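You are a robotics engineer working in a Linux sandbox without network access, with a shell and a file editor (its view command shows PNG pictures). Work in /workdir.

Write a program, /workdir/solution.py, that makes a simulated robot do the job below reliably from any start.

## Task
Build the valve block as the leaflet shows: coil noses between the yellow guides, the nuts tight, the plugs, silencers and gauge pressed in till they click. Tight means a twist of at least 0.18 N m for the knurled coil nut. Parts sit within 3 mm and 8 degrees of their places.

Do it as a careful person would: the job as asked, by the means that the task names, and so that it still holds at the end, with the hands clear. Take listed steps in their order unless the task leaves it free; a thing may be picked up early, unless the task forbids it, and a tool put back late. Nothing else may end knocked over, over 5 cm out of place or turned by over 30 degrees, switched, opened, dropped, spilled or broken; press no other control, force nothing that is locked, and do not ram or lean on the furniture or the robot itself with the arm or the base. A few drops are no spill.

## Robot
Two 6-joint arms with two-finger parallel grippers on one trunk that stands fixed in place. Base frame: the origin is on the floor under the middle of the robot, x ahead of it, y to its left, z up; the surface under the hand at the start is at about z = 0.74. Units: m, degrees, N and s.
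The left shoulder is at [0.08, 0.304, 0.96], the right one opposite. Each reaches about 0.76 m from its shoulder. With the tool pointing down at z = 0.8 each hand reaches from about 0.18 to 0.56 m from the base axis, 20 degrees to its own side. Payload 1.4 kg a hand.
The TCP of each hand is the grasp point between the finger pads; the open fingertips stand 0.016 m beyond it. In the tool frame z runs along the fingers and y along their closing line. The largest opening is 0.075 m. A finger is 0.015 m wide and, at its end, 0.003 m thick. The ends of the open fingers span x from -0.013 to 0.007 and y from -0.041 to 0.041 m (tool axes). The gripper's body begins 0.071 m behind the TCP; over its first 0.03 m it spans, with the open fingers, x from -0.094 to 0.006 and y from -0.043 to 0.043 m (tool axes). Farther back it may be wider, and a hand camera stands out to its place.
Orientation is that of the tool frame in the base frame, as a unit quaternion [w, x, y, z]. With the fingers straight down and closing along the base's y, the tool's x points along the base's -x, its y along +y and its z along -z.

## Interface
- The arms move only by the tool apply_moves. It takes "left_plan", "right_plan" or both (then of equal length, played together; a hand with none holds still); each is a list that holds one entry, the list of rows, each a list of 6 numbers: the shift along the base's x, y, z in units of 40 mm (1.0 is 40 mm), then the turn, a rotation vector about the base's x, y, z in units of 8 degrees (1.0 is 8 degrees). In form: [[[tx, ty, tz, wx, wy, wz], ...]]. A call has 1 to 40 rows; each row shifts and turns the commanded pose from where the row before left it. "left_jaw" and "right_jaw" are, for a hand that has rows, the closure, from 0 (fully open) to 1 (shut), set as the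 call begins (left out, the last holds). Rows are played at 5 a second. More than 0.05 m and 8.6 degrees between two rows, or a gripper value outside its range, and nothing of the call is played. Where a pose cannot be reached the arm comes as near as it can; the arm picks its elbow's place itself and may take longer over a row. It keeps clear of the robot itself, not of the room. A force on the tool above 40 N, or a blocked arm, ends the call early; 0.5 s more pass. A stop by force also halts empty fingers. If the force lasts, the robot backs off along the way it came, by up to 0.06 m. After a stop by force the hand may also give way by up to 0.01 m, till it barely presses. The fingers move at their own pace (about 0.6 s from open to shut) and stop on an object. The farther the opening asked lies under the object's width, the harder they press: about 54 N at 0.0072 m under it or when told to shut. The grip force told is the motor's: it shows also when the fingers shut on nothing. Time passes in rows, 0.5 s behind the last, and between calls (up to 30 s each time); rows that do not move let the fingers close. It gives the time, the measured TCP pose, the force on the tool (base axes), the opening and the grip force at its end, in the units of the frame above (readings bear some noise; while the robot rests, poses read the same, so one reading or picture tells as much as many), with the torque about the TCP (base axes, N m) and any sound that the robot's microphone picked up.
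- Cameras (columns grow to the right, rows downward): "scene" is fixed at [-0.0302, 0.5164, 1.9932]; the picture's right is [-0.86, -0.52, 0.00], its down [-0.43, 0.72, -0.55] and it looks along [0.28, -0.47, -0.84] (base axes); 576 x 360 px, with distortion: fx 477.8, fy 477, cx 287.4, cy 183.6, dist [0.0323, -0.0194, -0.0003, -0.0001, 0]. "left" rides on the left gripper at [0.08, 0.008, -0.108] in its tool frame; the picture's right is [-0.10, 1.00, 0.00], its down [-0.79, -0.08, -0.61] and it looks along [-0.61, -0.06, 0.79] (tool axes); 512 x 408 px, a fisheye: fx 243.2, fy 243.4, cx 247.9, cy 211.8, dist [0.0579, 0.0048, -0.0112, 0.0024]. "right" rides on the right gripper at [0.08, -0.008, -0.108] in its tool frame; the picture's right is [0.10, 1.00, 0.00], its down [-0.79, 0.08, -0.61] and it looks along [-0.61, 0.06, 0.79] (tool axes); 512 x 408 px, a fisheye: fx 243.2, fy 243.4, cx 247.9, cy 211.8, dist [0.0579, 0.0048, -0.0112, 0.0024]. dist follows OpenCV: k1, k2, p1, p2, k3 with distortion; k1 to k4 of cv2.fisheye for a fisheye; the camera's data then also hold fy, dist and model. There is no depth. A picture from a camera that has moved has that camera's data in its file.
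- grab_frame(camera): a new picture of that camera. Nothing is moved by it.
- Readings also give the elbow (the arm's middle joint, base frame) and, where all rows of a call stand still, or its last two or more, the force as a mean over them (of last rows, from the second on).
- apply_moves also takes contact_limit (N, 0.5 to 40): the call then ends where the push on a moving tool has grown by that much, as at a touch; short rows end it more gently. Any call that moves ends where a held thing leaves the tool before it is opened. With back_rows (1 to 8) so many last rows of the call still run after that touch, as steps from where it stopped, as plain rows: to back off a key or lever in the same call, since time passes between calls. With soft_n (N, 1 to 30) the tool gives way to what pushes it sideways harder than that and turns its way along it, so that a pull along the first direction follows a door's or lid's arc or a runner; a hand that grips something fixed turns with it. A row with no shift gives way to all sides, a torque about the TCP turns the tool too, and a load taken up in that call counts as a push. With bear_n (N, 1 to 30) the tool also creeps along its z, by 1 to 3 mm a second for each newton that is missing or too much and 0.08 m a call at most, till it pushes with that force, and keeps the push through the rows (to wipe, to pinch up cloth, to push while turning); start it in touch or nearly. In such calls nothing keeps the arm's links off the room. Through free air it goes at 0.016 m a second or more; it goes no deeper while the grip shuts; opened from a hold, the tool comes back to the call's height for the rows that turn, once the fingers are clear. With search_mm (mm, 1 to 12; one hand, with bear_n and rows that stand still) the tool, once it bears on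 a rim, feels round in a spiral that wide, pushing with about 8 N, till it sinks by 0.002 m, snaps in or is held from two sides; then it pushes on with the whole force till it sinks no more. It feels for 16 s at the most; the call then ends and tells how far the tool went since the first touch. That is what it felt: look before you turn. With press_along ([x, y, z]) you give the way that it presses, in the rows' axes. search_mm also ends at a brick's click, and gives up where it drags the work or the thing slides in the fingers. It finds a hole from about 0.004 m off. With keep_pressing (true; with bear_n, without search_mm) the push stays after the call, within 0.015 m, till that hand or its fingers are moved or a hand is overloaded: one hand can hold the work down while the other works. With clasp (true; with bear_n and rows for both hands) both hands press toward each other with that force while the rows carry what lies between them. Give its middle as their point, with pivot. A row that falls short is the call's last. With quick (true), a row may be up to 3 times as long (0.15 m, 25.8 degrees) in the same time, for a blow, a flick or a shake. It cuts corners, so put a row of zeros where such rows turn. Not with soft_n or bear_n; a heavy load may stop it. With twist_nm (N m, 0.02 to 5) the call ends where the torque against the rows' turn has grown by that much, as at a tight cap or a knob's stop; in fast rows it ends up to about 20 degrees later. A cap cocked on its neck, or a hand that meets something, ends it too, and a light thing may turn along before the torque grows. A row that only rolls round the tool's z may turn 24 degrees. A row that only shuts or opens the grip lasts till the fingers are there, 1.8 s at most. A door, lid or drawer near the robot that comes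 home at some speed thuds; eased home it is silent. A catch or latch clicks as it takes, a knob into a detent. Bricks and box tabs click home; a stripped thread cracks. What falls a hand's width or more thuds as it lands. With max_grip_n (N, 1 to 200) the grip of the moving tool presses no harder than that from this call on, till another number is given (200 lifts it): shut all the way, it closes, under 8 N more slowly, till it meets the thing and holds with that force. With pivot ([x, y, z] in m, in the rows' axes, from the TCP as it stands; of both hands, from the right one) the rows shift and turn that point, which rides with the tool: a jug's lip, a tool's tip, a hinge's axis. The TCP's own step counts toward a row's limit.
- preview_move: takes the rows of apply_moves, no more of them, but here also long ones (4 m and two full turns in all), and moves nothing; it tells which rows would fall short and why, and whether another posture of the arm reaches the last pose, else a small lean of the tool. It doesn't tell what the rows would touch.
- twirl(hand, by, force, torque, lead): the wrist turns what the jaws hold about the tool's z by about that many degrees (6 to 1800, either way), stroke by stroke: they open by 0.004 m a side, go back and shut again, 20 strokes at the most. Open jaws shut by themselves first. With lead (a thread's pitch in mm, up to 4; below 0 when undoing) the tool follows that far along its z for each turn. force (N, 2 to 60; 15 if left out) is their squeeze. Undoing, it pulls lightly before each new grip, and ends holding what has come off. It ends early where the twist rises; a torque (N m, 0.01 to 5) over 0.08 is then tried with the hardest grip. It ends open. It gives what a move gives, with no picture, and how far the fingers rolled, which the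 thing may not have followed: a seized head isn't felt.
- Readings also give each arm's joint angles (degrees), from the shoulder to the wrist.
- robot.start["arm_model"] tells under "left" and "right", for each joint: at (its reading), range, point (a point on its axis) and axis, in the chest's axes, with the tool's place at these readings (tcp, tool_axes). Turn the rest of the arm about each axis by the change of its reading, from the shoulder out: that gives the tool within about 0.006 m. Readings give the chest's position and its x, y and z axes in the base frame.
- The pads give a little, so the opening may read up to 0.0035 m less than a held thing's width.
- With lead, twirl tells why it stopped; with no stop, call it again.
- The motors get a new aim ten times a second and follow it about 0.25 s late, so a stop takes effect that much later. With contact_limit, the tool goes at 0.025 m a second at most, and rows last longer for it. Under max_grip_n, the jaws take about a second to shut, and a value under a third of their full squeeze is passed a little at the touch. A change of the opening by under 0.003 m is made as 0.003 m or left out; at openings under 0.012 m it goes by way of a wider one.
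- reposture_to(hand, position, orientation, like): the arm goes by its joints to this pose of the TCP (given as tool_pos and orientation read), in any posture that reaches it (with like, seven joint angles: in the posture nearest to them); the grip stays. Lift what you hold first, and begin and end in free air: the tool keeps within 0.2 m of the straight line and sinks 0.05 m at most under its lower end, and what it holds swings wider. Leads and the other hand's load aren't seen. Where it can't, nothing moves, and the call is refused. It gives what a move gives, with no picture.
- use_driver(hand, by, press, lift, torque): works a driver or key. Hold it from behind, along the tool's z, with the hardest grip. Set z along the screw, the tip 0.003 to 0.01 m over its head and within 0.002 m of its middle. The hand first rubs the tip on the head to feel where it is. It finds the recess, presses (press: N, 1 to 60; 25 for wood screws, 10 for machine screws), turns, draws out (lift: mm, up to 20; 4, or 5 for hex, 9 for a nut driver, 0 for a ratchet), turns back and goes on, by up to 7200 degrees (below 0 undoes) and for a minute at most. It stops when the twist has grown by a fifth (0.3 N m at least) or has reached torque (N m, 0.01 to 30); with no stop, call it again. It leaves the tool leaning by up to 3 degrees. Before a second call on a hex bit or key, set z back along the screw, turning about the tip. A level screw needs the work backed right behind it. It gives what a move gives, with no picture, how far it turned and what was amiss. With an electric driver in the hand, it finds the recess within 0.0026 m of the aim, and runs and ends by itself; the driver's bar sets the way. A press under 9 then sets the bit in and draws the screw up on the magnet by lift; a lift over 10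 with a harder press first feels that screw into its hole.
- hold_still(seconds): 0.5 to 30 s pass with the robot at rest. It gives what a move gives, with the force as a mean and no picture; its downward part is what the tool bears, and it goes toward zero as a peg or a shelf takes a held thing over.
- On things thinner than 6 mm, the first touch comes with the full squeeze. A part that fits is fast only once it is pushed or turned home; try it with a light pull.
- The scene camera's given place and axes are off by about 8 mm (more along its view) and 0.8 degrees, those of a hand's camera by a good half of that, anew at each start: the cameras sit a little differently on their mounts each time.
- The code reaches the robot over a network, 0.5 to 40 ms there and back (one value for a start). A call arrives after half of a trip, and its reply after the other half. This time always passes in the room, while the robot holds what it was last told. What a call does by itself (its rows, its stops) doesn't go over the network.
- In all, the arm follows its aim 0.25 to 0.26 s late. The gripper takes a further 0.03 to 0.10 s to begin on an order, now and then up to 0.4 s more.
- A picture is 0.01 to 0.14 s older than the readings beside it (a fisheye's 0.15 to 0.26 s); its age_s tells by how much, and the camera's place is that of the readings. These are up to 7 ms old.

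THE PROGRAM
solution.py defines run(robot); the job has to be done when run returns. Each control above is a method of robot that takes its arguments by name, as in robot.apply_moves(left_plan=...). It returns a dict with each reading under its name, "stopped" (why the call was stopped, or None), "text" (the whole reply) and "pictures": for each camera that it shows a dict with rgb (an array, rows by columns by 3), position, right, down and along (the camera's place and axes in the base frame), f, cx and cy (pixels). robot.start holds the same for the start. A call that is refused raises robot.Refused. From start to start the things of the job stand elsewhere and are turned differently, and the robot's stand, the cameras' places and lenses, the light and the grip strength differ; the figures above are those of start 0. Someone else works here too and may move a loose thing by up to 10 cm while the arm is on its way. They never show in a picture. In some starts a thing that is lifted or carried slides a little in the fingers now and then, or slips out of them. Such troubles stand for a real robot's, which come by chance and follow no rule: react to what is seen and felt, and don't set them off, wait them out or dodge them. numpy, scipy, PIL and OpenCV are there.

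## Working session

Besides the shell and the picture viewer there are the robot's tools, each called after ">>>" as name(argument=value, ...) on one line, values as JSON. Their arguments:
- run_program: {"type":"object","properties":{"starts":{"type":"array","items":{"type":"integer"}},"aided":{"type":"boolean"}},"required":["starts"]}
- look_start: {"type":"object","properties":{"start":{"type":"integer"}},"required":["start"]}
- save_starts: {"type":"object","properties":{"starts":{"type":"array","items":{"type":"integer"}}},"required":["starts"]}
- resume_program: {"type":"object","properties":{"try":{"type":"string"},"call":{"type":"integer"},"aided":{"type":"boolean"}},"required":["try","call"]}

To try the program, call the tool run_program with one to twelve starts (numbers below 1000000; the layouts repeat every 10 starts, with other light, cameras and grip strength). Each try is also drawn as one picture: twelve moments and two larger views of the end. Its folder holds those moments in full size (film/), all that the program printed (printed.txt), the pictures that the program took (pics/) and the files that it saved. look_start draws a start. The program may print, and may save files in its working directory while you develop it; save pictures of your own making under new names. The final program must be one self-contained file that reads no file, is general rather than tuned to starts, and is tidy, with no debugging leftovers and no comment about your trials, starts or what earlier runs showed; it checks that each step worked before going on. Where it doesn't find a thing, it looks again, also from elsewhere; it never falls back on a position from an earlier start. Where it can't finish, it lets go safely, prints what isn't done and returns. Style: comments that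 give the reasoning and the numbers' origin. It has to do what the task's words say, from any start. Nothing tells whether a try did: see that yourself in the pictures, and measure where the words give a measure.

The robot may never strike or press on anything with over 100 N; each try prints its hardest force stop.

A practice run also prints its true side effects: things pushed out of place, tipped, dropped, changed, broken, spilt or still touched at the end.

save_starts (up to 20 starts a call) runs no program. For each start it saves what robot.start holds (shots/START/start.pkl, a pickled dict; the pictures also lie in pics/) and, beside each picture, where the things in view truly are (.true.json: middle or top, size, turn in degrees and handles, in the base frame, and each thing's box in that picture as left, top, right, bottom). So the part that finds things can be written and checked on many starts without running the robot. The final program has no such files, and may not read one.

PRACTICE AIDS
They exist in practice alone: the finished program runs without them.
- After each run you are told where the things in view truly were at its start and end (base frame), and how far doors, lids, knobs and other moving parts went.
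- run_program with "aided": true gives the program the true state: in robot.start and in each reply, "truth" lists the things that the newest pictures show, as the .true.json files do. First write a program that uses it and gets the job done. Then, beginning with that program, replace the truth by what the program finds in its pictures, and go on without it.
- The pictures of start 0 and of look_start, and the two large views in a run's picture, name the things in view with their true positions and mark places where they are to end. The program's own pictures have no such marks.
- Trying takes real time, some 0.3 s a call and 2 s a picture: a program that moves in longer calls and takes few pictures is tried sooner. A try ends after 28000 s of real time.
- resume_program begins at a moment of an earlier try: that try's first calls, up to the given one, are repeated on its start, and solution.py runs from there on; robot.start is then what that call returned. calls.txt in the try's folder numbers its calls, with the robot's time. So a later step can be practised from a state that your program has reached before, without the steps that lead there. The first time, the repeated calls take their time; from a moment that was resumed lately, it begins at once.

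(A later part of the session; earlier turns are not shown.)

```bash
cd /workdir && cat src/50_arm.py src/70_plan.py
```

```text
# ---------------------------------------------------------------------------
# Moving an arm.  In plain rows the joints act as known springs, so a force can
# be set by where the command is put.
# ---------------------------------------------------------------------------

class Trouble(Exception):
    """A step did not come off; the job looks again and plans anew."""


class Unreachable(Trouble):
    """No pose or way was found, and nothing has moved."""


# N mm per rad, from the force read while a hand was led against the bench.
JOINT_STIFFNESS = np.array([80, 80, 80, 10, 10, 10]) * 1000.0
FULL_SQUEEZE = 200      # this number lifts the limit on the grip


def hand_down(azimuth, tilt):
    """The tool's axes with a level closing line, the fingers tilted from straight down toward an azimuth."""
    return rotation(UP * azimuth) @ rotation((0, -tilt, 0)) @ np.diag([-1.0, 1.0, -1.0])


class Arm:
    def __init__(self, robot, side):
        self.robot, self.side = robot, side
        self.mirror = 1 if side == "right" else -1
        model = robot.start["arm_model"][side]
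        self.shoulder = 1000 * (np.array(robot.start["chest position"]) + (*model["point"][0][:2], model["point"][1][2]))
        # The part in the fingers, and its pose in the tool frame: now, and as it was taken.
        self.held, self.grip, self.first_grip = None, None, None
        self.gain, self.heard = None, ""
        self._read(robot.start)
        self.first_picture = robot.start["pictures"][side]
        self.calibration = Calibration(self.shoulder, inverse(self.reading) @ View(self.first_picture).pose)
        self.rebase()

    def _call(self, control, **arguments):
        try:
            reply = control(**arguments)
        except self.robot.Refused as refusal:
            raise Trouble(f"refused: {refusal}") from None
        self._read(reply)
        return reply

    def _read(self, reply):
        w, x, y, z = reply[self.side + "_orientation"]
        self.reading = pose(1000 * np.array(reply[self.side + "_tool_pos"]), Rotation.from_quat([x, y, z, w]).as_matrix())
        self.q = joints_for(self.shoulder, self.reading)
        self.opening = 1000 * reply[self.side + "_width"]
        self.force = np.array(reply[self.side + "_wrist_force"])
        self.joint_angles = reply[self.side + "_joint angles"]
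        self.heard += " ".join(line for line in reply["text"].splitlines() if line.startswith("heard"))
        if self.held:
            self.held.pose = self.tool @ self.grip

    def rebase(self):
        """Rows are steps from the command, which is not told; sending the arm to where it is makes it known."""
        self.command = self.reading
        x, y, z, w = Rotation.from_matrix(self.command[:3, :3]).as_quat()
        self._call(self.robot.reposture_to, hand=self.side, position=list(self.command[:3, 3] / 1000),
                   orientation=[w, x, y, z], like=self.joint_angles)

    @property
    def tool(self):
        return self.calibration.tool(self.q)

    @property
    def aim(self):
        """The commanded joint angles."""
        return joints_for(self.shoulder, self.command)

    def play(self, path, opening=None, **options):
        """Command these joint angles, one set to a row; too long a step is split.

        Gives False where a limit on the twist ended the move; any other stop is trouble.
        """
        poses = [self.command]
        for goal in forward(self.shoulder, within_limits(np.array(path)))[0]:
            start, step = poses[-1], difference(goal, poses[-1])
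            count = int(max(norm(step[:3]) / 45, norm(step[3:]) / (8.4 * DEG))) + 1
            poses += [blend(start, goal, (k + 1) / count) for k in range(count)]
        if opening is not None:
            options[self.side + "_jaw"] = float(np.clip(1 - opening / FULL_OPENING, 0, 1))
        for first in range(0, len(poses) - 1, 40):
            batch = poses[first:first + 41]
            rows = [(difference(b, a) / np.repeat([40, 8 * DEG], 3)).round(7).tolist() for a, b in zip(batch, batch[1:])]
            stopped = self._call(self.robot.apply_moves, **{self.side + "_plan": [rows]}, **options)["stopped"]
            self.command = batch[-1]
            if stopped:
                self.rebase()
            # No part is as thin as 10 mm where it is held.
            if self.held and self.opening < 10:
                self.held.state, self.held = "lost", None
                raise Trouble("the part slipped out of the fingers")
            if stopped and "torque grew" in stopped:
                return False
            if stopped:
                raise Trouble(stopped)
        return True

    def set_opening(self, opening, squeeze=FULL_SQUEEZE):
        self.play([self.q], opening, max_grip_n=squeeze)

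    def line(self, *goals, step=10.0):
        """Joint angles along straight lines from the tool's pose through these, `step` mm apart."""
        start, tools = self.tool, []
        for goal in goals:
            way = difference(goal, start)
            count = int(max(norm(way[:3]), 200 * norm(way[3:])) / step) + 1
            tools += [blend(start, goal, (k + 1) / count) for k in range(count)]
            start = goal
        return self.calibration.joints(np.array(tools))

    def glide(self, *goals, step=10.0, opening=None):
        """Two still rows at the end let the arm come to rest before a picture is taken."""
        path = self.line(*goals, step=step)
        self.play([*path, path[-1], path[-1]], opening)

    def settle(self, goal, point, across, along, tries=5):
        """Bring a point of the tool frame within these distances (level, upright) of its goal.

        The joints stick and slip by about a millimetre, so this takes a few goes; to
        correct the whole miss at each would make the hand swing up and down.
        """
        for _ in range(tries):
            miss = carry(goal, point) - carry(self.tool, point)
            if norm(miss[:2]) < across and abs(miss[2]) < along:
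                return
            strain = np.clip(self.aim - self.q, -0.8 * DEG, 0.8 * DEG)
            self.play([self.q + strain + 0.7 * (self.calibration.joints(goal) - self.q)] * 4)

    def bearing(self, q, force):
        """The command at which the held part's foot, at joint angles q, pushes down with this force."""
        tool, points, axes = forward(self.shoulder, q + self.calibration.error[:6])
        return q - force * jacobian(points, axes, carry(tool, self.grip[:3, 3]))[2] / JOINT_STIFFNESS

    def press(self, goal, force, step=2.0):
        """Lower the held part to this pose of the tool, push with a force, and ease off to 2 N.

        The joints that move it sideways keep their strain, so that they stay put.
        """
        path = self.line(goal, step=step) + np.clip(self.aim - self.q, -0.3 * DEG, 0.3 * DEG) * (1, 0, 0, 0, 1, 1)
        forces = [*np.linspace(0, force, int(force / 4) + 3)[1:], force, force, force, force / 2 + 1, 2, 2]
        self.play([*path, *(self.bearing(path[-1], f) for f in forces)])

    def holds_fast(self):
        """Whether the held part stays down under a light pull: 14 mm of command, about 6 N."""
        q, start = self.q, self.tool[2, 3]
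        pull = 14 / (self.calibration.tool(self.bearing(q, -1))[2, 3] - start)
        self.play([self.bearing(q, -share * pull) for share in (0.2, 0.4, 0.6, 0.8, 1, 1, 1)])
        fast = self.tool[2, 3] - start < 3.5
        self.play([self.q] * 2)
        return fast

    def feel_in(self, force, reach):
        """Let the robot feel for the hole under the held part and push it in with this force."""
        down = -UP @ (self.calibration.local @ self.calibration.base)[:3, :3]
        self._call(self.robot.apply_moves, **{self.side + "_plan": [[[0] * 6] * 3]}, bear_n=force, search_mm=reach,
                   press_along=down.tolist())
        self.rebase()

    def picture(self):
        return self.robot.grab_frame(camera=self.side)["pictures"][self.side]

    def meet_camera(self, pictures):
        """Learn the camera's colours from a picture of the bench, and its place from the open fingers."""
        self.gain = View(pictures[0]).gain
        self.calibration.mount = find_mount([self.first_picture, *pictures], self.calibration.mount, self.mirror)

    def view(self, picture, q, opening):
        """The picture, with its camera where the calibration puts it."""
        view = View(picture, self.gain)
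        hide_hand(view, self.calibration.mount, opening)
        view.q = q
        view.pose, view.covariance = self.calibration.camera(q)
        return view
# ---------------------------------------------------------------------------
# Choosing grips and ways.  With the fingers straight down an arm reaches only
# about 500 mm, so far places need a tilted hand, and where no one grip suits
# both ends a part is set down on the bench in between and taken anew.
# ---------------------------------------------------------------------------

# The grip point's height on the part and its distance beyond the TCP; then, for each side
# from which the part can be taken: the azimuth, the width there and the y of its middle.
HOLDS = {
    "coil": (19, 6, [(0, 42.5, -6.45), (90, 24, 0), (180, 42.5, -6.45), (270, 24, 0)]),
    "nut": (11, 9, [(0, 25.6, 0)]),
    "plug": (24, 8, [(0, 15.4, 0), (90, 21, 0)]),
    "silencer": (34, 3, [(0, 15.6, 0)]),
    "gauge": (33, 6, [(0, 39.4, 0)]),
}
# A fallen part is taken at this height on it, from any side, and with the very fingertips if need be.
WAISTS = {"coil": 15, "nut": 10, "plug": 19, "silencer": 32, "gauge": 32.5}
# At this tilt an upright push passes through the soft wrist joints and does not bend them.
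BEST_TILT = 13
GAP = 11.0          # by how much the fingers open wider than a part
ROBOT_FRONT = 185.0     # the trunk's plate ends here


class Grip:
    """A way to hold a part: `tool` is the hand's pose in the part's frame.

    The pads close along the y axis of `line`, a pose at the grip point, and `tilt` turns the hand
    about that axis.  In a rough grip the part may swing round, so its width there is only a guess.
    """

    def __init__(self, line, width, tilt, depth, rough=False):
        self.tool = line @ pose(matrix=hand_down(0, tilt * DEG)) @ pose(-UP * depth)
        self.width, self.tilt, self.rough = width, tilt, rough


def side_grips(kind, height, tilts, depths):
    return [Grip(upright(0, middle, height, azimuth * DEG), width, tilt, depth)
            for azimuth, width, middle in HOLDS[kind][2] for tilt in tilts for depth in depths]


def rough_grips(kind):
    """Grips from every direction, each centred on the part's extent along its closing line."""
    shape, waist, grips = SHAPES[kind], UP * WAISTS[kind], []
    for azimuth, slant in itertools.product(np.arange(0, PERIOD[kind] or 1e-3, 30 * DEG), range(-90, 91, 30)):
        turn = rotation(UP * azimuth) @ rotation((slant * DEG, 0, 0))
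        low, high = -shape.depth(turn[:, 1]), shape.depth(-turn[:, 1])
        line = pose(waist + turn[:, 1] * ((low + high) / 2 - waist @ turn[:, 1]), turn)
        grips += [Grip(line, round(high - low), tilt, depth, True) for tilt in range(-180, 180, 15) for depth in (10, 14.5)]
    return grips


GRIPS = {kind: side_grips(kind, height, range(-30, 61, 5), [depth]) for kind, (height, depth, _) in HOLDS.items()}
FALLEN_GRIPS = {kind: side_grips(kind, height, range(-180, 180, 5), (10, 14.5)) for kind, height in WAISTS.items()}


def turned_like(kind, place, model):
    """Of the poses that cannot be told from `place`, the one whose turn is nearest to the model's."""
    turn = yaw_of(inverse(place) @ model)
    return place @ upright(0, 0, 0, turn - wrap(turn, PERIOD[kind]) if PERIOD[kind] else turn)


@functools.lru_cache(None)
def hand_balls(opening, mirror):
    """Balls (x, y, z, radius) that stand for the hand in the tool frame."""
    waist, heel, tip, back = np.array([-28, 2, -12]), np.array([-74, 3, -62]), TIP * (1, 0, 1), np.array([-5.5, 2.5, 15])
    blade = np.vstack([between(TIP, KNEE, 5), between(KNEE, HIP, 4)[1:], between(tip, KNEE * (1, 0, 1), 3),
                       between(back, waist, 5), between(waist, heel, 5)[1:], [(1, 3, 15.5), (-2, 5, 0), (-8, 6, -12),
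                                                                              (-14, 11, -32), (-30, 12, -50)]])
    balls = [np.c_[on_finger(blade, opening, finger), np.zeros(len(blade))] for finger in (1, -1)]
    side = max(31, opening / 2 + 13)
    balls += [[(x, y, z, 13) for x in (-82, -56, -30, -3) for y, z in ((-side, -75), (0, -75), (side, -75), (-31, -93), (31, -93))],
              [(86, -8 * mirror, -116, 24), (40, 0, -118, 12), (-44, 0, -125, 42), (-44, 0, -166, 48)]]
    return np.vstack(balls)


def room(world, arm, tools, opening, without=(), load=None):
    """The least gap between the hand at each pose and what is known; `load` adds the balls of a held part."""
    balls = hand_balls(round(opening), arm.mirror)
    if load is not None:
        balls = np.vstack([balls, load])
    points = balls[:, :3] @ np.swapaxes(tools[:, :3, :3], 1, 2) + tools[:, None, :3, 3]
    right, left = world.bench_sides()
    gaps = np.minimum.reduce([points[..., 2] - BENCH_TOP, points[..., 1] - right - 25, left + 60 - points[..., 1],
                              np.maximum(points[..., 0] - ROBOT_FRONT, points[..., 2] - 900)])
    for body in world.scene(*without):
        local = carry(inverse(body.pose), points)
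        outside = np.maximum(body.shape.corners[0] - local, local - body.shape.corners[-1]).max(-1)
        near = outside < balls[:, 3] + 25
        # The leaflet's place is known less well than the others'.
        gaps[near] = np.minimum(gaps[near], body.shape.clearance(local[near]) - 8 * (body is world.leaflet))
    return (gaps - balls[:, 3]).min(1)


def slack(arm, tools):
    """How far the joints stay from their limits at these poses.

    A nearly straight elbow has little reach left in it, so there 2.5 mm count as a degree.
    """
    q = arm.calibration.joints(tools)
    reach = (UPPER_ARM + FOREARM) * (np.cos((JOINT_LOW[2] - KINK) / 2) - np.cos(np.maximum(q[..., 2] - KINK, 0) / 2))
    return np.minimum(np.minimum(q - JOINT_LOW, JOINT_HIGH - q).min(-1), reach / 2.5 * DEG)


def mishaps_near(world, tools):
    """How often something went wrong with the hand at, or straight above, each of these poses."""
    count = np.zeros(len(tools))
    for mishap in world.mishaps:
        alike_turn = np.einsum("nij,ij->n", tools[:, :3, :3], mishap[:3, :3]) > 1 + 2 * np.cos(18 * DEG)
        count += alike_turn & (norm(tools[:, :2, 3] - mishap[:2, 3]) < 15)
    return count


def awkwardness(world, arm, tools, width, without, height):
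    """A cost for coming straight down to each pose from this height; infinite where the hand cannot."""
    column = tools[:, None] + np.multiply.outer(np.linspace(0, height, 3), pose(UP) - np.eye(4))
    margin, cost = slack(arm, column).min(1), np.full(len(tools), np.inf)
    able = margin > 2 * DEG
    if able.any():
        gap = room(world, arm, column[able].reshape(-1, 4, 4), width + GAP, without).reshape(able.sum(), -1).min(1)
        gap = np.minimum(gap, room(world, arm, tools[able], width, without))
        cost[able] = np.where(gap > 1, 6 / np.clip(gap, 1, 12) + 6 * DEG / np.minimum(margin[able], 20 * DEG), np.inf)
    return cost + 2 * mishaps_near(world, tools)


def grip_costs(world, arm, part, place, grips, height=28):
    """The awkwardness of each grip (columns) for each way round (rows) that the part may be at a place."""
    tools = alike(part.name, place)[:, None] @ np.array([grip.tool for grip in grips])
    widths, slant = np.array([grip.width for grip in grips]), np.abs(tools[..., 2, 1])
    costs = np.full(slant.shape, np.inf)
    for width in set(widths):
        # Only a hand that comes from above, its closing line near level, is worth working out.
        worth = (widths == width) & (tools[..., 2, 2] < -0.45) & (slant < 0.45)
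        if worth.any():
            costs[worth] = awkwardness(world, arm, tools[worth], width, [part], height) + 6 * slant[worth]
    return costs


def seat_costs(world, arms, part, seat, grips):
    """For each arm (rows) and grip (columns), the awkwardness of pressing the part into its seat."""
    pressing = np.array([((grip.tilt - BEST_TILT) / 22) ** 2 for grip in grips])
    return pressing + [grip_costs(world, arm, part, seat, grips, ENTRY[part.name][0] + 10).min(0) for arm in arms]


def free_spots(world, arms, count=4):
    """Places on the bare bench, well away from all things and its edges, that both arms reach best."""
    roomy = cv2.erode(world.bare.astype(np.uint8), np.ones((9, 9)), borderValue=0) > 0
    spots = MAP[roomy & (MAP[..., 0] >= ROBOT_FRONT + 95)]
    gap = np.min([body.shape.clearance(carry(inverse(body.pose), spots)) for body in world.scene()], axis=0)
    cost = np.max([norm(spots[:, :2] - arm.shoulder[:2]) for arm in arms], axis=0) - 2 * np.minimum(gap, 90)
    return [place for _, place in distinct(zip(-cost[gap > 45], map(pose, spots[gap > 45])), 110, 1, count)]


def plan_leg(world, arms, parts, seat):
    """The next carry that brings one of these like parts toward the seat, or None.

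    Gives the arm, the part, its pose as it is to be gripped, the grip, and where it goes.  A
    grip turns a part by up to 90 degrees, so one that is upside down needs two stops on the bench.
    """
    if not parts:
        return None
    kind, fallen = parts[0].name, not stands(parts[0].pose)
    grips = GRIPS[kind] + FALLEN_GRIPS[kind] * fallen
    taking = np.array([[grip_costs(world, arm, part, part.pose, grips) for arm in arms] for part in parts])
    putting = onward = seat_costs(world, arms, parts[0], seat, grips)
    stops = []
    if (taking + putting[:, None]).min() > 6:
        turns = attitudes(kind, RESTS[kind][:1], 15) + attitudes(kind, RESTS[kind][1:] * fallen, 30)
        stops = [at_level(SHAPES[kind], spot @ turn, BENCH_TOP) for spot in free_spots(world, arms) for turn in turns]
    if stops:
        there = np.array([[grip_costs(world, arm, parts[0], stop, grips).min(0) for arm in arms] for stop in stops])
        # Each stop takes time and is one more chance for a slip; on a thin stem a part may topple.
        extra = np.array([5 if stands(stop) and kind in ("silencer", "gauge") else 2.5 for stop in stops])
        for _ in range(3):
            via = there + ((there + onward).min((1, 2)) + extra)[:, None, None]
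            onward = np.minimum(putting, via.min(0))
    total = taking + onward[:, None]
    if np.isinf(total.min()):
        return None
    p, a, way_round, g = np.unravel_index(total.argmin(), total.shape)
    goal = seat if onward[a, g] == putting[a, g] else stops[via[:, a, g].argmin()]
    return arms[a], parts[p], alike(kind, parts[p].pose)[way_round], grips[g], goal


def plan_rescue(world, arms, parts):
    """Like `plan_leg`, but any grip will do, and the part only goes to the bare bench, where it can be dealt with."""
    kind = parts[0].name
    for grips in (GRIPS[kind] + FALLEN_GRIPS[kind], rough_grips(kind)):
        taking = np.array([[grip_costs(world, arm, part, part.pose, grips) for arm in arms] for part in parts])
        if np.isfinite(taking.min()):
            p, a, way_round, g = np.unravel_index(taking.argmin(), taking.shape)
            return arms[a], parts[p], alike(kind, parts[p].pose)[way_round], grips[g], None
    return None


def load_balls(arm):
    if not arm.held:
        return None
    shape = arm.held.shape
    middles = np.vstack([shape.middle - shape.half * UP, shape.middle + shape.half * UP])
    ring = np.array([(1, 1, 0), (1, -1, 0), (-1, 1, 0), (-1, -1, 0)]) * 0.85
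    points = (middles[:, None] + ring * np.tile(shape.half, (2, 1))[:, None]).reshape(-1, 3)
    return np.c_[carry(arm.grip, points), np.zeros(len(points))]


def joint_line(a, b):
    """From a to b in steps that move the tool by about 25 mm."""
    return between(a, b, int(np.abs((b - a) / (3, 3, 4, 5, 6, 8)).max() / DEG) + 2)[1:]


def way(world, arm, goal, opening):
    """Joint angles that lead to the goal: up, across and down, no higher than needed."""
    def raised(tool, rise):
        return within_limits(arm.calibration.joints(shifted(tool, UP * rise)))

    def gaps(path):
        return room(world, arm, arm.calibration.tool(path), opening, [arm.held], load_balls(arm))

    start, best = arm.tool, (-np.inf, None)
    for up, down in sorted(itertools.product((0, 25, 50, 90, 140, 200), repeat=2), key=sum):
        first = [raised(start, rise) for rise in np.linspace(0, up, int(up / 20) + 2)[1:]] if up else [arm.q]
        last = [raised(goal, rise) for rise in np.linspace(down, 0, int(down / 20) + 2)] if down else [raised(goal, 0)]
        middle = joint_line(first[-1], last[0])
        # Moving fast, the arm trails and sags by up to 15 mm; on a short way it keeps closer.
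        spare = gaps(middle).min() - min(18, 0.3 * norm(goal[:3, 3] - start[:3, 3]))
        if spare > best[0]:
            best = (spare, np.vstack([first, middle, last[1:] + last[-1:] * 2]))
        if spare > 0:
            break
    if best[0] < -12:
        raise Unreachable("no free way")
    return best[1]


def viewpoint(world, arm, point, distance, side, slope):
    """A hand pose that shows the point above the fingers, as near to this side and tilt (degrees) as the arm can."""
    toward = np.arctan2(*(point - arm.shoulder)[1::-1])
    choices = np.array(list(itertools.product(np.arange(-75, 76, 15), np.arange(-5, 60, 5), (1, 1.2, 1.5, 2, 2.6))))
    axes = np.array([hand_down(toward + turn * DEG, tilt * DEG) for turn, tilt, _ in choices])
    # This direction of the tool frame lies midway between the fingertips and the picture's top.
    sight = np.array([-0.3, 0, 0.954]) * distance * choices[:, 2:] + arm.calibration.mount[:3, 3]
    tools = np.array([pose(point - r @ s, r) for r, s in zip(axes, sight)])
    cost = np.abs(choices[:, 0] - side) / 20 + np.abs(choices[:, 1] - slope) / 15 + 5 * (choices[:, 2] - 1)
    able = slack(arm, tools) > 3 * DEG
    able[able] = room(world, arm, tools[able], FULL_OPENING, [arm.held], load_balls(arm)) > 22
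    if not able.any():
        raise Unreachable("no place to look from")
    return tools[able][cost[able].argmin()]
```

```bash
cd /workdir && cat src/10_geom.py src/30_things.py src/40_kinematics.py && cat dev/log.py dev/x8.py dev/xe.py dev/tr.sh dev/ev.sh dev/lg.sh
```

```text
import contextlib
import functools
import itertools

import cv2
import numpy as np
from scipy.linalg import block_diag
from scipy.spatial.transform import Rotation

# ---------------------------------------------------------------------------
# Geometry.  Lengths are in mm and poses are 4x4 matrices; metres appear only
# where the robot is spoken to.
# ---------------------------------------------------------------------------

UP = np.array([0.0, 0.0, 1.0])
DEG = np.pi / 180


def rotation(vector):
    return cv2.Rodrigues(np.asarray(vector, float))[0]


def rotation_vector(matrix):
    return Rotation.from_matrix(matrix).as_rotvec()


def pose(position=(0, 0, 0), matrix=None):
    out = np.eye(4)
    out[:3, 3] = position
    if matrix is not None:
        out[:3, :3] = matrix
    return out


def upright(x, y, z, yaw=0.0):
    return pose((x, y, z), rotation(UP * yaw))


def inverse(p):
    return np.linalg.inv(p)


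def carry(p, points):
    return np.asarray(points, float) @ p[:3, :3].T + p[:3, 3]


def nudge(six):
    """The pose of a shift (first three) and a rotation vector (last three)."""
    return pose(six[:3], rotation(six[3:6]))


def as_six(p):
    return np.r_[p[:3, 3], rotation_vector(p[:3, :3])]


def shifted(p, shift):
    return pose(shift) @ p


def turned(p, vector, about):
    """The pose p, turned by a rotation vector about a point (outer frame)."""
    r = rotation(vector)
    return pose(about - r @ about, r) @ p


def moved(p, six):
    """The pose p, shifted and turned about its own origin along the outer axes."""
    return pose(p[:3, 3] + six[:3], rotation(six[3:6]) @ p[:3, :3])


def difference(p, q):
    """The six numbers that move q to p."""
    return np.r_[p[:3, 3] - q[:3, 3], rotation_vector(p[:3, :3] @ q[:3, :3].T)]


def blend(p, q, share):
    """The pose this share of the straight way from p to q."""
    return moved(p, share * difference(q, p))


def yaw_of(p):
    return np.arctan2(p[1, 0] - p[0, 1], p[0, 0] + p[1, 1])


def lean_of(p):
    return np.arccos(np.clip(p[2, 2], -1, 1))


def wrap(angle, period=2 * np.pi):
    return (angle + period / 2) % period - period / 2


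def norm(v):
    return np.linalg.norm(v, axis=-1)


def unit(v):
    return v / np.maximum(norm(v), 1e-9)[..., None]


# ---------------------------------------------------------------------------
# The things of the job, measured from close-up pictures.  Each has its origin
# in the middle of its foot; a coil has it on the axis of its bore.  The feet
# are chamfered, so that their edges show a little above the origin.
# ---------------------------------------------------------------------------

VALVES = (-58.0, 0.0, 58.0)      # x of the three valves along the manifold
STEM_Y, SOCKET_Y = 26.2, -38.0
EXHAUSTS = ((118.3, 3.1), (118.3, 43.1))
GAUGE_PORT = (-118.1, 22.1)
NESTS = (-60.0, 0.0, 60.0)       # x of the places along a holder
HOLDER_PLATE = slab(0, 0, 88, 64, (1.5, 10), "grey")
LEAFLET_ON_STAND = pose((0, 0, 6), rotation((0, 30 * DEG, 0)))
BENCH_TOP = 740.0


def well(x, y, outer, inner, z, material):
    """The four walls of a rectangular socket."""
    mid, half = np.add(outer, inner) / 2, np.subtract(outer, inner) / 2
    return ([slab(x + s * mid[0], y, half[0], outer[1], z, material) for s in (-1, 1)]
            + [slab(x, y + s * mid[1], outer[0], half[1], z, material) for s in (-1, 1)])


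def manifold_solids():
    solids = [slab(0, 0, 150, 66, (0, 10), "plate"),
              box((-86.9, 86.9), (-57.1, -10.6), (10, 41), "grey"),
              box((-94.4, 94.4), (-10.6, 56.5), (10, 40.7), "alu"),
              box((-137.5, 137.5), (-10.6, 56.5), (10, 32.5), "alu"),
              rod(*GAUGE_PORT, 9.5, (32.5, 44.3), "brass"), rod(*GAUGE_PORT, 9.5, (44.3, 47), "black"),
              rod(*GAUGE_PORT, 6, mark(47), "hole")]
    solids += [rod(x, -43.1, 4, mark(13.1), "alu") for x in (-125.1, 125.1)]
    for port in EXHAUSTS:
        solids += [rod(*port, 8.5, (32.5, 45.7), "brass"), rod(*port, 8.6, (45.7, 46.2), "blue"),
                   rod(*port, 3.85, mark(46.2), "hole")]
    for x in VALVES:
        solids += [box((x - 15.7, x + 15.7), (-8.3, 53.5), (40.7, 62.7), "alu"),
                   rod(x, STEM_Y, 4.7, (62.7, 87.4), "steel"), rod(x, STEM_Y, 4.2, (87.4, 101.4), "steel")]
        solids += [slab(x + s * 10.2, 4.6, 2.25, 4.8, (62.7, 71.3), "yellow") for s in (-1, 1)]
        solids += [rod(x + s * 10, 49, 1.3, mark(63), "hole") for s in (-1, 1)]
        solids += well(x, SOCKET_Y, (10.3, 7.3), (7.3, 4.3), (41, 49.3), "black")
    return solids


def fittings_holder_solids():
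    solids = [HOLDER_PLATE]
    for x in NESTS:
        solids += well(x, -35.8, (11, 8), (8.2, 5.1), (10, 17.8), "grey")
        solids.append(rod(x, 30.5, 9.2 if x > 0 else 8.3, (10, 24.5), "grey"))
    return solids


SHAPES = {
    "manifold": Shape(manifold_solids()),
    "fittings holder": Shape(fittings_holder_solids()),
    "solenoid holder": Shape([HOLDER_PLATE] + [rod(x, y, 3.6, (10, 18), "grey") for x in NESTS for y in (-35.5, 36)]),
    "holder": Shape([HOLDER_PLATE]),
    "leaflet": Shape([slab(1, 0, 1, 211, (0, 302), "white")]),
    "coil": Shape([box((-11.8, 11.8), (-14.9, 14.8), (0.7, 30), "black"), box((-7, 7), (-26.8, -14.9), (0.5, 21.8), "grey"),
                   rod(0, 0, 5.4, mark(30), "hole"), rod(0, 0, 5.4, mark(0.7), "hole")]
                  + [box(mark(s * 11.8), (-10.1, 10.1), (7.9, 24.3), "label") for s in (-1, 1)]),
    "nut": Shape([rod(0, 0, 12.2, (4.3, 16), "yellow"), rod(0, 0, 8.5, (0, 4.3), "yellow"),
                  rod(0, 0, 4.3, mark(16), "hole"), rod(0, 0, 4.3, mark(0), "hole")]),
    "plug": Shape([slab(0, 0, 10.3, 7.5, (8.8, 27.9), "orange"), slab(0, 0, 7, 3.8, (0.9, 8.8), "black"),
                   rod(0, 0, 3, mark(29.3), "lamp")]),
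    "silencer": Shape([rod(0, 0, 7.7, (19.2, 44.9), "white"), rod(0, 0, 7.8, (14.2, 19.2), "blue"),
                       rod(0, 0, 3.8, (0.6, 14.2), "blue")]),
    "gauge": Shape([rod(0, 0, 18.6, (22.7, 42.5), "black"), rod(0, 0, 18.5, mark(42.5), "white"),
                    rod(0, 0, 4.8, (0.9, 22.7), "brass")]),
}

# The leaflet's steps in their order: each part's pose when it is home, in the manifold's frame.
SEATS = {
    "coil": [upright(x, STEM_Y, 62.6) for x in VALVES],
    "nut": [upright(x, STEM_Y, 92.5) for x in VALVES],
    "plug": [upright(x, SOCKET_Y, 41) for x in VALVES],
    "silencer": [upright(*port, 33.4) for port in EXHAUSTS],
    "gauge": [upright(*GAUGE_PORT, 33.4)],
}
# For each kind: its height over its seat when it stands on the rim, the height under which
# it has surely entered, and the push that makes it enter.
ENTRY = {"coil": (39.5, 33, 4), "nut": (9.8, 8.3, 4), "plug": (8.3, 4.5, 20), "silencer": (13, 8, 6), "gauge": (14, 9, 6)}
# ---------------------------------------------------------------------------
# The arm's geometry.  Joint angles (rad) are: azimuth, three pitches, the
# wrist's lean out of the arm's plane, and the roll.  Everything takes stacks.
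# ---------------------------------------------------------------------------

# From robot.start["arm_model"]: link lengths, the forearm's kink, and the TCP
# as seen from the point where the last two axes cross.
SHOULDER_OUT, UPPER_ARM, FOREARM, WRIST_DROP, KINK = 20.0, 264.0, 252.2, 74.0, 13.76 * DEG
TCP_FROM_WRIST = np.array([44.0, 0.0, 166.0])
JOINT_LOW = np.array([-140, -88, 24, -88, -88, -118]) * DEG     # the elbow is kept 10 degrees short of straight
JOINT_HIGH = np.array([140, 118, 175, 88, 88, 118]) * DEG


def _plane(azimuth):
    c, s = np.cos(azimuth), np.sin(azimuth)
    return np.stack([c, s, 0 * c], -1), np.stack([-s, c, 0 * c], -1)


def _pitched(out, pitch):
    return out * np.sin(pitch)[..., None] + UP * np.cos(pitch)[..., None]


def forward(shoulder, q):
    """The tool's pose, and a point on each joint's axis with its direction."""
    q = np.moveaxis(np.asarray(q, float), -1, 0)
    out, side = _plane(q[0])
    pitch = q[1] + q[2] + q[3]
    root = shoulder + SHOULDER_OUT * out
    elbow = root + UPPER_ARM * _pitched(out, q[1])
    knuckle = elbow + FOREARM * _pitched(out, q[1] + q[2] - KINK)
    ahead, back = _pitched(out, pitch), _pitched(out, pitch + np.pi / 2)
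    wrist = knuckle + WRIST_DROP * ahead
    z = ahead * np.cos(q[4])[..., None] + side * np.sin(q[4])[..., None]
    x = back * np.cos(q[5])[..., None] + np.cross(z, back) * np.sin(q[5])[..., None]
    tool = np.zeros(q.shape[1:] + (4, 4))
    tool[..., :3, :] = np.stack([x, np.cross(z, x), z, wrist + TCP_FROM_WRIST[0] * x + TCP_FROM_WRIST[2] * z], -1)
    tool[..., 3, 3] = 1
    points = np.stack([shoulder + 0 * out, root, elbow, knuckle, wrist, wrist], -2)
    return tool, points, np.stack([UP + 0 * out, side, side, side, -back, z], -2)


def joints_for(shoulder, tool):
    """Elbow-up joint angles for tool poses; out of reach, the elbow's is beyond its range."""
    x, z = tool[..., :3, 0], tool[..., :3, 2]
    wrist = tool[..., :3, 3] - tool[..., :3, :3] @ TCP_FROM_WRIST - shoulder
    azimuth = np.arctan2(wrist[..., 1], wrist[..., 0])
    out, side = _plane(azimuth)
    lean = np.arcsin(np.clip((z * side).sum(-1), -1, 1))
    pitch = np.arctan2((z * out).sum(-1), z[..., 2]) % (2 * np.pi)
    back = _pitched(out, pitch + np.pi / 2)
    roll = np.arctan2((x * np.cross(z, back)).sum(-1), (x * back).sum(-1))
    span = wrist - SHOULDER_OUT * out - WRIST_DROP * _pitched(out, pitch)
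    cosine = ((span ** 2).sum(-1) - UPPER_ARM ** 2 - FOREARM ** 2) / (2 * UPPER_ARM * FOREARM)
    bend = np.arccos(np.clip(cosine, -1, 1)) - np.maximum(cosine - 1, 0)
    upper = (np.arctan2((span * out).sum(-1), span[..., 2])
             - np.arctan2(FOREARM * np.sin(bend), UPPER_ARM + FOREARM * np.cos(bend)))
    return np.stack([azimuth, upper, bend + KINK, pitch - upper - bend - KINK, lean, roll], -1)


def within_limits(q):
    """The nearest allowed angles; an elbow that is bent more keeps the wrist's direction and the hand's pitch."""
    short = np.maximum(JOINT_LOW[2] - q[..., 2:3], 0)
    return np.clip(q + short * (0, -0.49, 1, -0.51, 0, 0), JOINT_LOW, JOINT_HIGH)


def jacobian(points, axes, at):
    """Shift of the point `at` (first three rows) and turn (last three) per radian of each joint."""
    return np.swapaxes(np.concatenate([np.cross(axes, at[..., None, :] - points), axes], -1), -1, -2)


class Calibration:
    """Where the tool truly is for given joint readings, learnt from what the camera sees.

    The readings' error is nearly all a constant offset of each joint, together with a shift
    and lean of the whole arm.  About 0.7 mm and 0.15 degrees remain, which `local` takes
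    up around the place of the last picture.
    """

    PRIOR = np.r_[np.array([8, 2, 2, 3, 3, 3]) * DEG, 40, 40, 8, 0.7 * DEG, 0.7 * DEG]
    REMAINDER = np.diag(np.r_[[0.8] * 3, [0.17 * DEG] * 3] ** 2)

    def __init__(self, shoulder, mount):
        self.shoulder, self.mount = shoulder, mount
        self.error, self.covariance = np.zeros(11), np.diag(self.PRIOR ** 2)
        self.base, self.local = np.eye(4), np.eye(4)
        self.sightings = []

    def tool(self, q):
        return self.local @ self.base @ forward(self.shoulder, q + self.error[:6])[0]

    def joints(self, tool):
        return joints_for(self.shoulder, inverse(self.local @ self.base) @ tool) - self.error[:6]

    def _camera(self, q):
        """The camera's pose without `local`, and how it moves with each error."""
        tool, points, axes = forward(self.shoulder, q + self.error[:6])
        camera = tool @ self.mount
        lean = jacobian(np.tile(self.shoulder, (2, 1)), np.eye(3)[:2], camera[:3, 3])
        return self.base @ camera, np.c_[jacobian(points, axes, camera[:3, 3]), np.eye(6)[:, :3], lean]

    def camera(self, q):
        """The camera's likeliest pose and its covariance."""
        camera, rows = self._camera(q)
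        return self.local @ camera, rows @ self.covariance @ rows.T + self.REMAINDER

    def cameras(self, postures):
        """The camera's poses in nearby postures, and their joint covariance.

        They share nearly all of their error; each has little of its own but the first joint's backlash.
        """
        poses, rows = zip(*map(self._camera, postures))
        pivot = np.tile(poses[0][:3, 3], (3, 1))
        shared = np.vstack([np.c_[np.eye(6)[:, :3], jacobian(pivot, np.eye(3), place[:3, 3])] for place in poses])
        own = [spread([0.15] * 3, [0.04] * 3) + np.outer(row[:, 0], row[:, 0]) * (0.1 * DEG) ** 2 for row in rows]
        return [self.local @ place for place in poses], shared @ spread([3] * 3, [0.3] * 3) @ shared.T + block_diag(*own)

    def learn(self, q, camera, information):
        """Take in a camera pose that a picture gave, and fit the errors to all such sightings."""
        weight = information @ np.linalg.inv(np.eye(6) + self.REMAINDER @ information)
        # Near repeats tell nothing new; the newest stands for them.
        self.sightings = [s for s in self.sightings if np.abs(s[0] - q).max() > 4 * DEG] + [(q, camera, weight)]
        for _ in range(3):
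            normal = np.diag(self.PRIOR ** -2)
            gradient = -normal @ self.error
            for joints, seen, weight in self.sightings:
                expected, rows = self._camera(joints)
                miss = difference(seen, expected)
                trust = weight / (1 + miss @ weight @ miss / 200) if len(self.sightings) > 4 else weight
                normal, gradient = normal + rows.T @ trust @ rows, gradient + rows.T @ trust @ miss
            self.covariance = np.linalg.inv(normal)
            self.error = self.error + self.covariance @ gradient
            self.base = shifted(turned(np.eye(4), np.r_[self.error[9:], 0], self.shoulder), self.error[6:9])
        self.local = camera @ inverse(self._camera(q)[0])
import pickle,time,traceback
np.set_printoptions(precision=1,suppress=True,linewidth=250)
WALL={}; T0=time.time(); LOGF=open('log.txt','w'); SNAPS=[]; CTX=dict(n=0,t=0,truth=None,seat=None,M=None,job=None)
NM={'fittings holder':'fittings holder','solenoid holder':'solenoid holder','indicator plug':'plug','silencer':'silencer','pressure gauge':'gauge','solenoid coil':'coil','knurled coil nut':'nut','valve manifold':'manifold'}
HT=dict(plug=14,silencer=23,gauge=21,coil=15,nut=8)
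def L(*a): print(f"[{CTX['n']} {CTX['t']:.0f}]",*a,file=LOGF,flush=True)
class Spy:
    def __init__(s,r): s._r=r; s.start=r.start; s.Refused=r.Refused; s.note(r.start)
    def note(s,r):
        for t in r.get('truth') or []:
            if t['name']=='valve manifold': CTX['M']=upright(*(np.array(t['centre'][:2])*1e3),740,t['yaw']*DEG)
    def __getattr__(s,k):
        f=getattr(s._r,k)
        def g(**kw):
            CTX['n']+=1; t0=time.time(); r=f(**kw); WALL[k]=WALL.get(k,np.zeros(2))+(1,time.time()-t0); CTX['t']=r.get('t',CTX['t']); CTX['last']=r
            if k=='grab_frame': CTX['truth']=r.get('truth')
            odd=[l for l in r['text'].split('\n') if not l.startswith(('t:','left_','right_','chest','left joints','right joints'))]
            if odd and k!='grab_frame': L('   TEXT',k,' | '.join(odd)[:300])
            return r
        return g
def short(x): return getattr(x,'side',None) or getattr(x,'name',None) or (x if isinstance(x,(str,int,float)) else x[:3,3].round() if getattr(x,'shape',0)==(4,4) else f'w{x.width} tilt{x.tilt:.0f}'+' ROUGH'*x.rough if isinstance(x,Grip) else str(x) if isinstance(x,Exception) else '')
def wrap_method(cls,name,after=None):
    f=getattr(cls,name)
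    def g(s,*a,**k):
        if not after: L(name,*map(short,a))
        r=f(s,*a,**k)
        if after: after(s,r,*a)
        return r
    setattr(cls,name,g)
D6=np.array([1,1,1,1/DEG,1/DEG,1/DEG])
def rel(arm):
    if arm.held and CTX['seat'] is not None and norm(arm.held.position-CTX['seat'][:3,3])<70:
        x=inverse(CTX['seat'])@arm.held.pose; return f"foot {x[:3,3]} lean {x[:2,2]/DEG} yaw {wrap(yaw_of(x),PERIOD[arm.held.name] or 1e-9)/DEG:.1f}"
    return f'tool {arm.tool[:3,3]}'
def true_of(w,part):
    T=[t for t in CTX['truth'] or [] if NM.get(t['name'])==part.name]
    if not T or CTX['M'] is None: return ''
    C=CTX['M']@inverse(w.manifold.pose); off=np.array((0,-6.3*(part.name=='coil'),HT[part.name])); c=carry(C@part.pose,off)
    t=min(T,key=lambda t:norm(np.array(t['centre'])*1e3-c)); tc=np.array(t['centre'])*1e3
    s=f" ERR {(c-tc)@CTX['M'][:3,:3]} tilt {t['tilt']}"
    if CTX['seat'] is not None and norm(tc-carry(C@CTX['seat'],off))<70: s+=f" TRUE {carry(inverse(C@CTX['seat']),tc)-off} yaw {wrap(t['yaw']-yaw_of(CTX['M'])/DEG,360):.0f}"
    return s
def after_play(s,r,path,*a): CTX.setdefault('zs',[]).append(s.tool[2,3]); L('  play',s.side[0],len(path),rel(s),'F',s.force,'w',round(s.opening,1))
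FITS=[]; _fit=fit
def fit(view,scene,free,*a,**k):
    r=_fit(view,scene,free,*a,**k); FITS.append({b:(r[0][b],r[1][b]) for b in free}); return r
def after_look(w,r,arm,*a):
    v,seen=r if not a else (a[0][0],a[1])
    SNAPS.append(dict(tag=CTX.get('tag'),n=CTX['n'],grip=arm.grip if arm.held else None,side=arm.side,rgb=cv2.imencode('.png',np.clip(v.rgb,0,255).astype(np.uint8))[1],lens=(v.focal,v.centre,v.dist),cam=v.pose,free=np.packbits(v.free),q=arm.q,opening=arm.opening,bodies=[(b.name,b.pose,b.state) for b in w.scene()],truth=CTX['truth'],mount=arm.calibration.mount,tool=arm.tool,M=CTX['M'],seat=CTX['seat']))
    first=next((f for f in FITS if w.manifold in f),{}); part=arm.held or CTX.get('part')
    sh=max([f[part][0] for f in FITS if part in f]+[-1]); FITS.clear()
    L('  look',' '.join(f'{b.name[:2]}{s:.2f}/{c}' for b,(s,c) in first.items() if c),'seen',len(seen),f'sh{sh:.2f}',rel(arm),true_of(w,part) if part else '','grip' if arm.held else '',as_six(arm.grip)[:3] if arm.held else '')
wrap_method(Arm,'play',after_play); wrap_method(World,'look',after_look); wrap_method(World,'look_closer',after_look)
for n in('press','feel_in'): wrap_method(Arm,n)
for n,f in list(vars(Job).items()):
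    if callable(f) and n not in('__init__','nearest_arm','go','seat_costs','check_seat','note','turn_nut','persist'): wrap_method(Job,n)
wrap_method(Job,'check_seat',lambda s,r,part,seat,h:(L('MEASURE',part.name,f'{part.position[2]-seat[2,3]:.1f} sh {max(f[part][0] for f in FITS if part in f):.2f}',true_of(s.world,part)),FITS.clear()))
wrap_method(Job,'turn_nut',lambda s,r,arm,seat,tool,angles,sq,tq:L('TURN',angles[-1],sq,tq,r if r is None else round(r,1)))
_hf=Arm.holds_fast
def holds_fast(s):
    z=s.tool[2,3]; CTX['zs']=[]; r=_hf(s); L('PULL',r,f"{CTX['zs'][0]-z:.1f}",rel(s)); return r
Arm.holds_fast=holds_fast
def _pre(name,fn):
    f=getattr(Job,name)
    def g(s,*a): fn(s,*a); return f(s,*a)
    setattr(Job,name,g)
_pre('fit_part',lambda s,k,seat:CTX.update(seat=seat)); _pre('take',lambda s,a,p,*r:CTX.update(part=p))
Job.note=lambda s,t:L('TROUBLE',t,'' if isinstance(t,Trouble) else traceback.format_exc())
wrap_method(Job,'hunt',lambda s,r,part:L('HUNTED',part.name,part.middle,'up',part.pose[2,:3],true_of(s.world,part)))
wrap_method(World,'make_out',lambda s,r,views,part:L('MAKEOUT',f'{r:.2f}',part.middle,'up',part.pose[2,:3],true_of(s,part)))
wrap_method(World,'find_holder',lambda s,r,view,h,*a:L('FINDHOLDER',h.name,r,h.position))
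def dump(job=None):
    L('WALL',round(time.time()-T0),WALL,'cpu',time.process_time(),'rss',__import__('resource').getrusage(0).ru_maxrss>>10)
    pickle.dump(SNAPS,open('snaps.pkl','wb'))
_run=run; _init=Job.__init__
def _keep(s,r): CTX['job']=s; _init(s,r)
Job.__init__=_keep
def run(robot):
    try: _run(Spy(robot))
    except Exception: L(traceback.format_exc()); print(traceback.format_exc()[-300:])
    n=sum(p.state=='home' for p in CTX['job'].world.parts); L('DONE',n); print('home',n); dump()
# every part is dropped once and has to be used
RNG=None; DONE=set()
for k in SEATS: SEATS[k]=SEATS[k][:2]
Job.tighten=lambda s,nut,seat:CTX.update(skip=True)
_ms=Job.check_seat
def check_seat(s,part,seat,h):
    if CTX.pop('skip',False): return 0
    r=_ms(s,part,seat,h)
    for p in s.world.parts:
        if p.state=='spare': p.state='loose'
    return r
Job.check_seat=check_seat
_loose=World.loose
World.loose=lambda s,kind=None:[p for p in s.parts if p.state=='loose' and kind in(None,p.name) and (kind is None or CTX.get('only') is None or CTX['only'].name!=kind or CTX['only'].state=='home' or p is CTX['only'])]
_go=Job.go
def go(s,arm,goal,opening=None):
    global RNG
    if RNG is None: RNG=np.random.default_rng(int(abs(s.world.manifold.position[0])*1e3))
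    if arm.held and id(arm.held) not in DONE:
        DONE.add(id(arm.held)); path=way(s.world,arm,goal,arm.opening); cut=int(RNG.uniform(0.1,.75)**2*len(path))
        arm.play([*path[:cut+1],path[cut]]); part=arm.held; L('DROP',part.name,part.middle); CTX['part']=CTX['only']=part
        part.state,arm.held='lost',None; arm.set_opening(arm.opening+25); arm.play([arm.q]*4); arm.set_opening(0)
        raise Trouble('dropped on purpose')
    _go(s,arm,goal,opening)
Job.go=go
#!/bin/bash
for d in /workdir/runs/$1_start*; do echo "== ${d##*/} $(grep -c '] take ' $d/log.txt) takes, $(grep -c feel_in $d/log.txt) feels, $(grep -c '] hunt' $d/log.txt) hunts, $(grep -c thud $d/log.txt) thuds $(grep -o 'WALL [0-9]*' $d/log.txt)"; grep -E "TROUBLE|Traceback" $d/log.txt | sed -E 's/TROUBLE //; s/; the commanded.*//' | cut -c1-110 | awk '{k=$0; sub(/^[^]]*\]/,"",k); if(k==p){n++}else{if(n)print "   x"n+1; print; n=0}; p=k} END{if(n)print "   x"n+1}'; done
#!/bin/bash
grep -E "DROP|HUNTED|MAKEOUT|TROUBLE|PERTURB|findpart.*True|\] take |Traceback|Error|set_down|inspect" /workdir/runs/$1/log.txt | awk '/DROP/{f=1} f' | sed -E 's/ +/ /g; s/\[ /[/g; s/ \]/]/g; s/; the commanded.*//; s/\. / /g; s/\.\]/]/g' | cut -c1-${2:-130} | awk '{k=$0; sub(/^[^]]*\]/,"",k); if(k!=p)print; p=k}'
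#!/bin/bash
# lg.sh run from to [width]
awk -v a=$2 -v b=$3 '{n=substr($1,2)+0; if ($1 ~ /^\[/ && n>=a && n<=b) print}' /workdir/runs/$1/log.txt | sed -E 's/ +/ /g; s/\[ /[/g; s/ \]/]/g' | cut -c1-${4:-170}
```

```bash
cd /workdir && cp -r src dev/src_ctx9 && dev/lg.sh 019_start22 380 402 330 | grep -v "stops so far"; sed -n 384,394p runs/019_start22/calls.txt | cut -c1-200
```

```text
[380 881] TEXT apply_moves right hand out of reach, approached as far as the arm can: row 1 (row 1: the arm would meet the robot's body; short by 0.007 m and 8.0 degrees)
[380 881] play r 24 tool [306.5 -231. 782.1] F [-0.2 0.2 0.8] w 75.0
[381 881] look ma0.64/730 seen 0 sh-1.00 tool [306.6 -230.9 782.1] ERR [-38.4 -15. -30.6] tilt 5 TRUE [-0.7 -0.1 4.] yaw -179 
[381 881] look_at 190 0 5
[382 883] TEXT apply_moves right hand out of reach, approached as far as the arm can: row 1 (row 1: the arm would meet the robot's body; short by 0.017 m and 7.0 degrees)
[382 883] play r 22 tool [306.6 -230.9 782.1] F [0.6 -1.3 1.2] w 75.0
[383 883] look ma0.64/730 seen 0 sh-1.00 tool [306.6 -230.9 782.1] ERR [-38.4 -15. -30.6] tilt 5 TRUE [-0.7 -0.1 4.] yaw -179 
[383 883] MAKEOUT 0.00 [361.6 -180.4 760.3] up [0. 0. 1.] ERR [-8. 39. -39.4] tilt 5 TRUE [-0.7 -0.1 4.] yaw -179
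[383 883] look_at 240 60
[384 899] TEXT apply_moves right hand out of reach, approached as far as the arm can: row 1 (row 1: the arm would meet the robot's body; short by 0.024 m and 8.0 degrees)
[384 899] play r 20 tool [306.3 -230.9 781.9] F [-0.1 -0.9 0.1] w 75.0
[385 899] look ma0.64/728 seen 0 sh0.00 tool [306.4 -230.8 781.9] ERR [-8. 39. -39.4] tilt 5 TRUE [-0.7 -0.1 4.] yaw -179 
[385 899] examine plug 
[385 899] look_at 190 50 30
[386 906] TEXT apply_moves right hand out of reach, approached as far as the arm can: row 1 (row 1: the arm would meet the robot's body; short by 0.008 m and 8.0 degrees)
[386 906] play r 20 tool [306.3 -230.8 781.9] F [0.3 0.5 -0.1] w 75.0
[387 906] look ma0.66/727 seen 0 sh-1.00 tool [306.3 -230.8 781.8] ERR [-8. 39. -39.4] tilt 5 TRUE [-0.7 -0.1 4.] yaw -179 
[387 906] look_at 190 -50 30
[388 908] TEXT apply_moves right hand out of reach, approached as far as the arm can: row 1 (row 1: the arm would meet the robot's body; short by 0.006 m and 8.0 degrees)
[388 908] play r 24 tool [306.3 -230.8 781.8] F [0.1 0.5 0.4] w 75.0
[389 908] look ma0.66/727 seen 0 sh-1.00 tool [306.3 -230.8 781.8] ERR [-8. 39. -39.4] tilt 5 TRUE [-0.7 -0.1 4.] yaw -179 
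[389 908] look_at 190 0 5
[390 909] TEXT apply_moves right hand out of reach, approached as far as the arm can: row 1 (row 1: the arm would meet the robot's body; short by 0.018 m and 7.0 degrees)
[390 909] play r 22 tool [306.3 -230.8 781.8] F [-0.2 -0.7 0.5] w 75.0
[391 909] look ma0.65/726 seen 0 sh-1.00 tool [306.3 -230.9 781.8] ERR [-8. 39. -39.4] tilt 5 TRUE [-0.7 -0.1 4.] yaw -179 
[391 909] MAKEOUT 0.00 [361. -180.4 760.3] up [0. 0. 1.] ERR [-8.5 39. -39.4] tilt 5 TRUE [-0.7 -0.1 4.] yaw -179
[391 909] look_at 240 -60
[392 925] TEXT apply_moves right hand out of reach, approached as far as the arm can: row 1 (row 1: the arm would meet the robot's body; short by 0.024 m and 8.0 degrees)
[392 925] play r 20 tool [306.3 -231. 781.7] F [-0.3 -0.2 0.8] w 75.0
[393 925] look ma0.63/725 seen 0 sh0.00 tool [306.2 -230.9 781.6] ERR [-8.5 39. -39.4] tilt 5 TRUE [-0.7 -0.1 4.] yaw -179 
[393 925] look_at 240 0
[394 931] TEXT apply_moves right hand out of reach, approached as far as the arm can: row 1 (row 1: the arm would meet the robot's body; short by 0.013 m and 7.0 degrees)
[394 931] play r 18 tool [306.2 -230.9 781.5] F [1.1 -1.3 1.6] w 75.0
[395 931] look ma0.63/725 seen 0 sh-1.00 tool [306.2 -230.8 781.6] ERR [-8.5 39. -39.4] tilt 5 TRUE [-0.7 -0.1 4.] yaw -179 
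[395 931] examine plug 
[395 931] look_at 190 50 30
[396 937] TEXT apply_moves right hand out of reach, approached as far as the arm can: row 1 (row 1: the arm would meet the robot's body; short by 0.021 m and 8.0 degrees)
[396 937] play r 20 tool [306.2 -230.8 781.6] F [0.2 0.8 0.5] w 75.0
[397 937] look ma0.65/725 seen 0 sh-1.00 tool [306.2 -230.8 781.6] ERR [-8.6 40. -39.4] tilt 8 TRUE [-0.7 -1.1 4.] yaw -180 
[397 937] look_at 190 -50 30
[398 938] TEXT apply_moves right hand out of reach, approached as far as the arm can: row 1 (row 1: the arm would meet the robot's body; short by 0.009 m and 8.0 degrees)
[398 938] play r 16 tool [306.2 -230.8 781.6] F [-0.5 0.5 0.8] w 75.0
[399 938] look ma0.63/725 seen 0 sh-1.00 tool [306.2 -230.8 781.6] ERR [-8.6 40. -39.4] tilt 8 TRUE [-0.7 -1.1 4.] yaw -180 
[399 938] look_at 190 0 5
[401 940] TROUBLE stopped in row 2 (right hand): the force on the tool passed its limit at 40 N (the readings are from after the stop); the commanded pose is now the measured one 
[401 940] recover
[402 941] play r 1 tool [310.7 -236.2 771.] F [-0.3 -0.8 0.3] w 75.0
384 899.4 s apply_moves
385 899.4 s grab_frame
386 906.4 s apply_moves
387 906.4 s grab_frame
388 907.6 s apply_moves
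389 907.6 s grab_frame
390 908.9 s apply_moves
391 909.0 s grab_frame
392 924.7 s apply_moves
393 924.8 s grab_frame
394 931.1 s apply_moves
```

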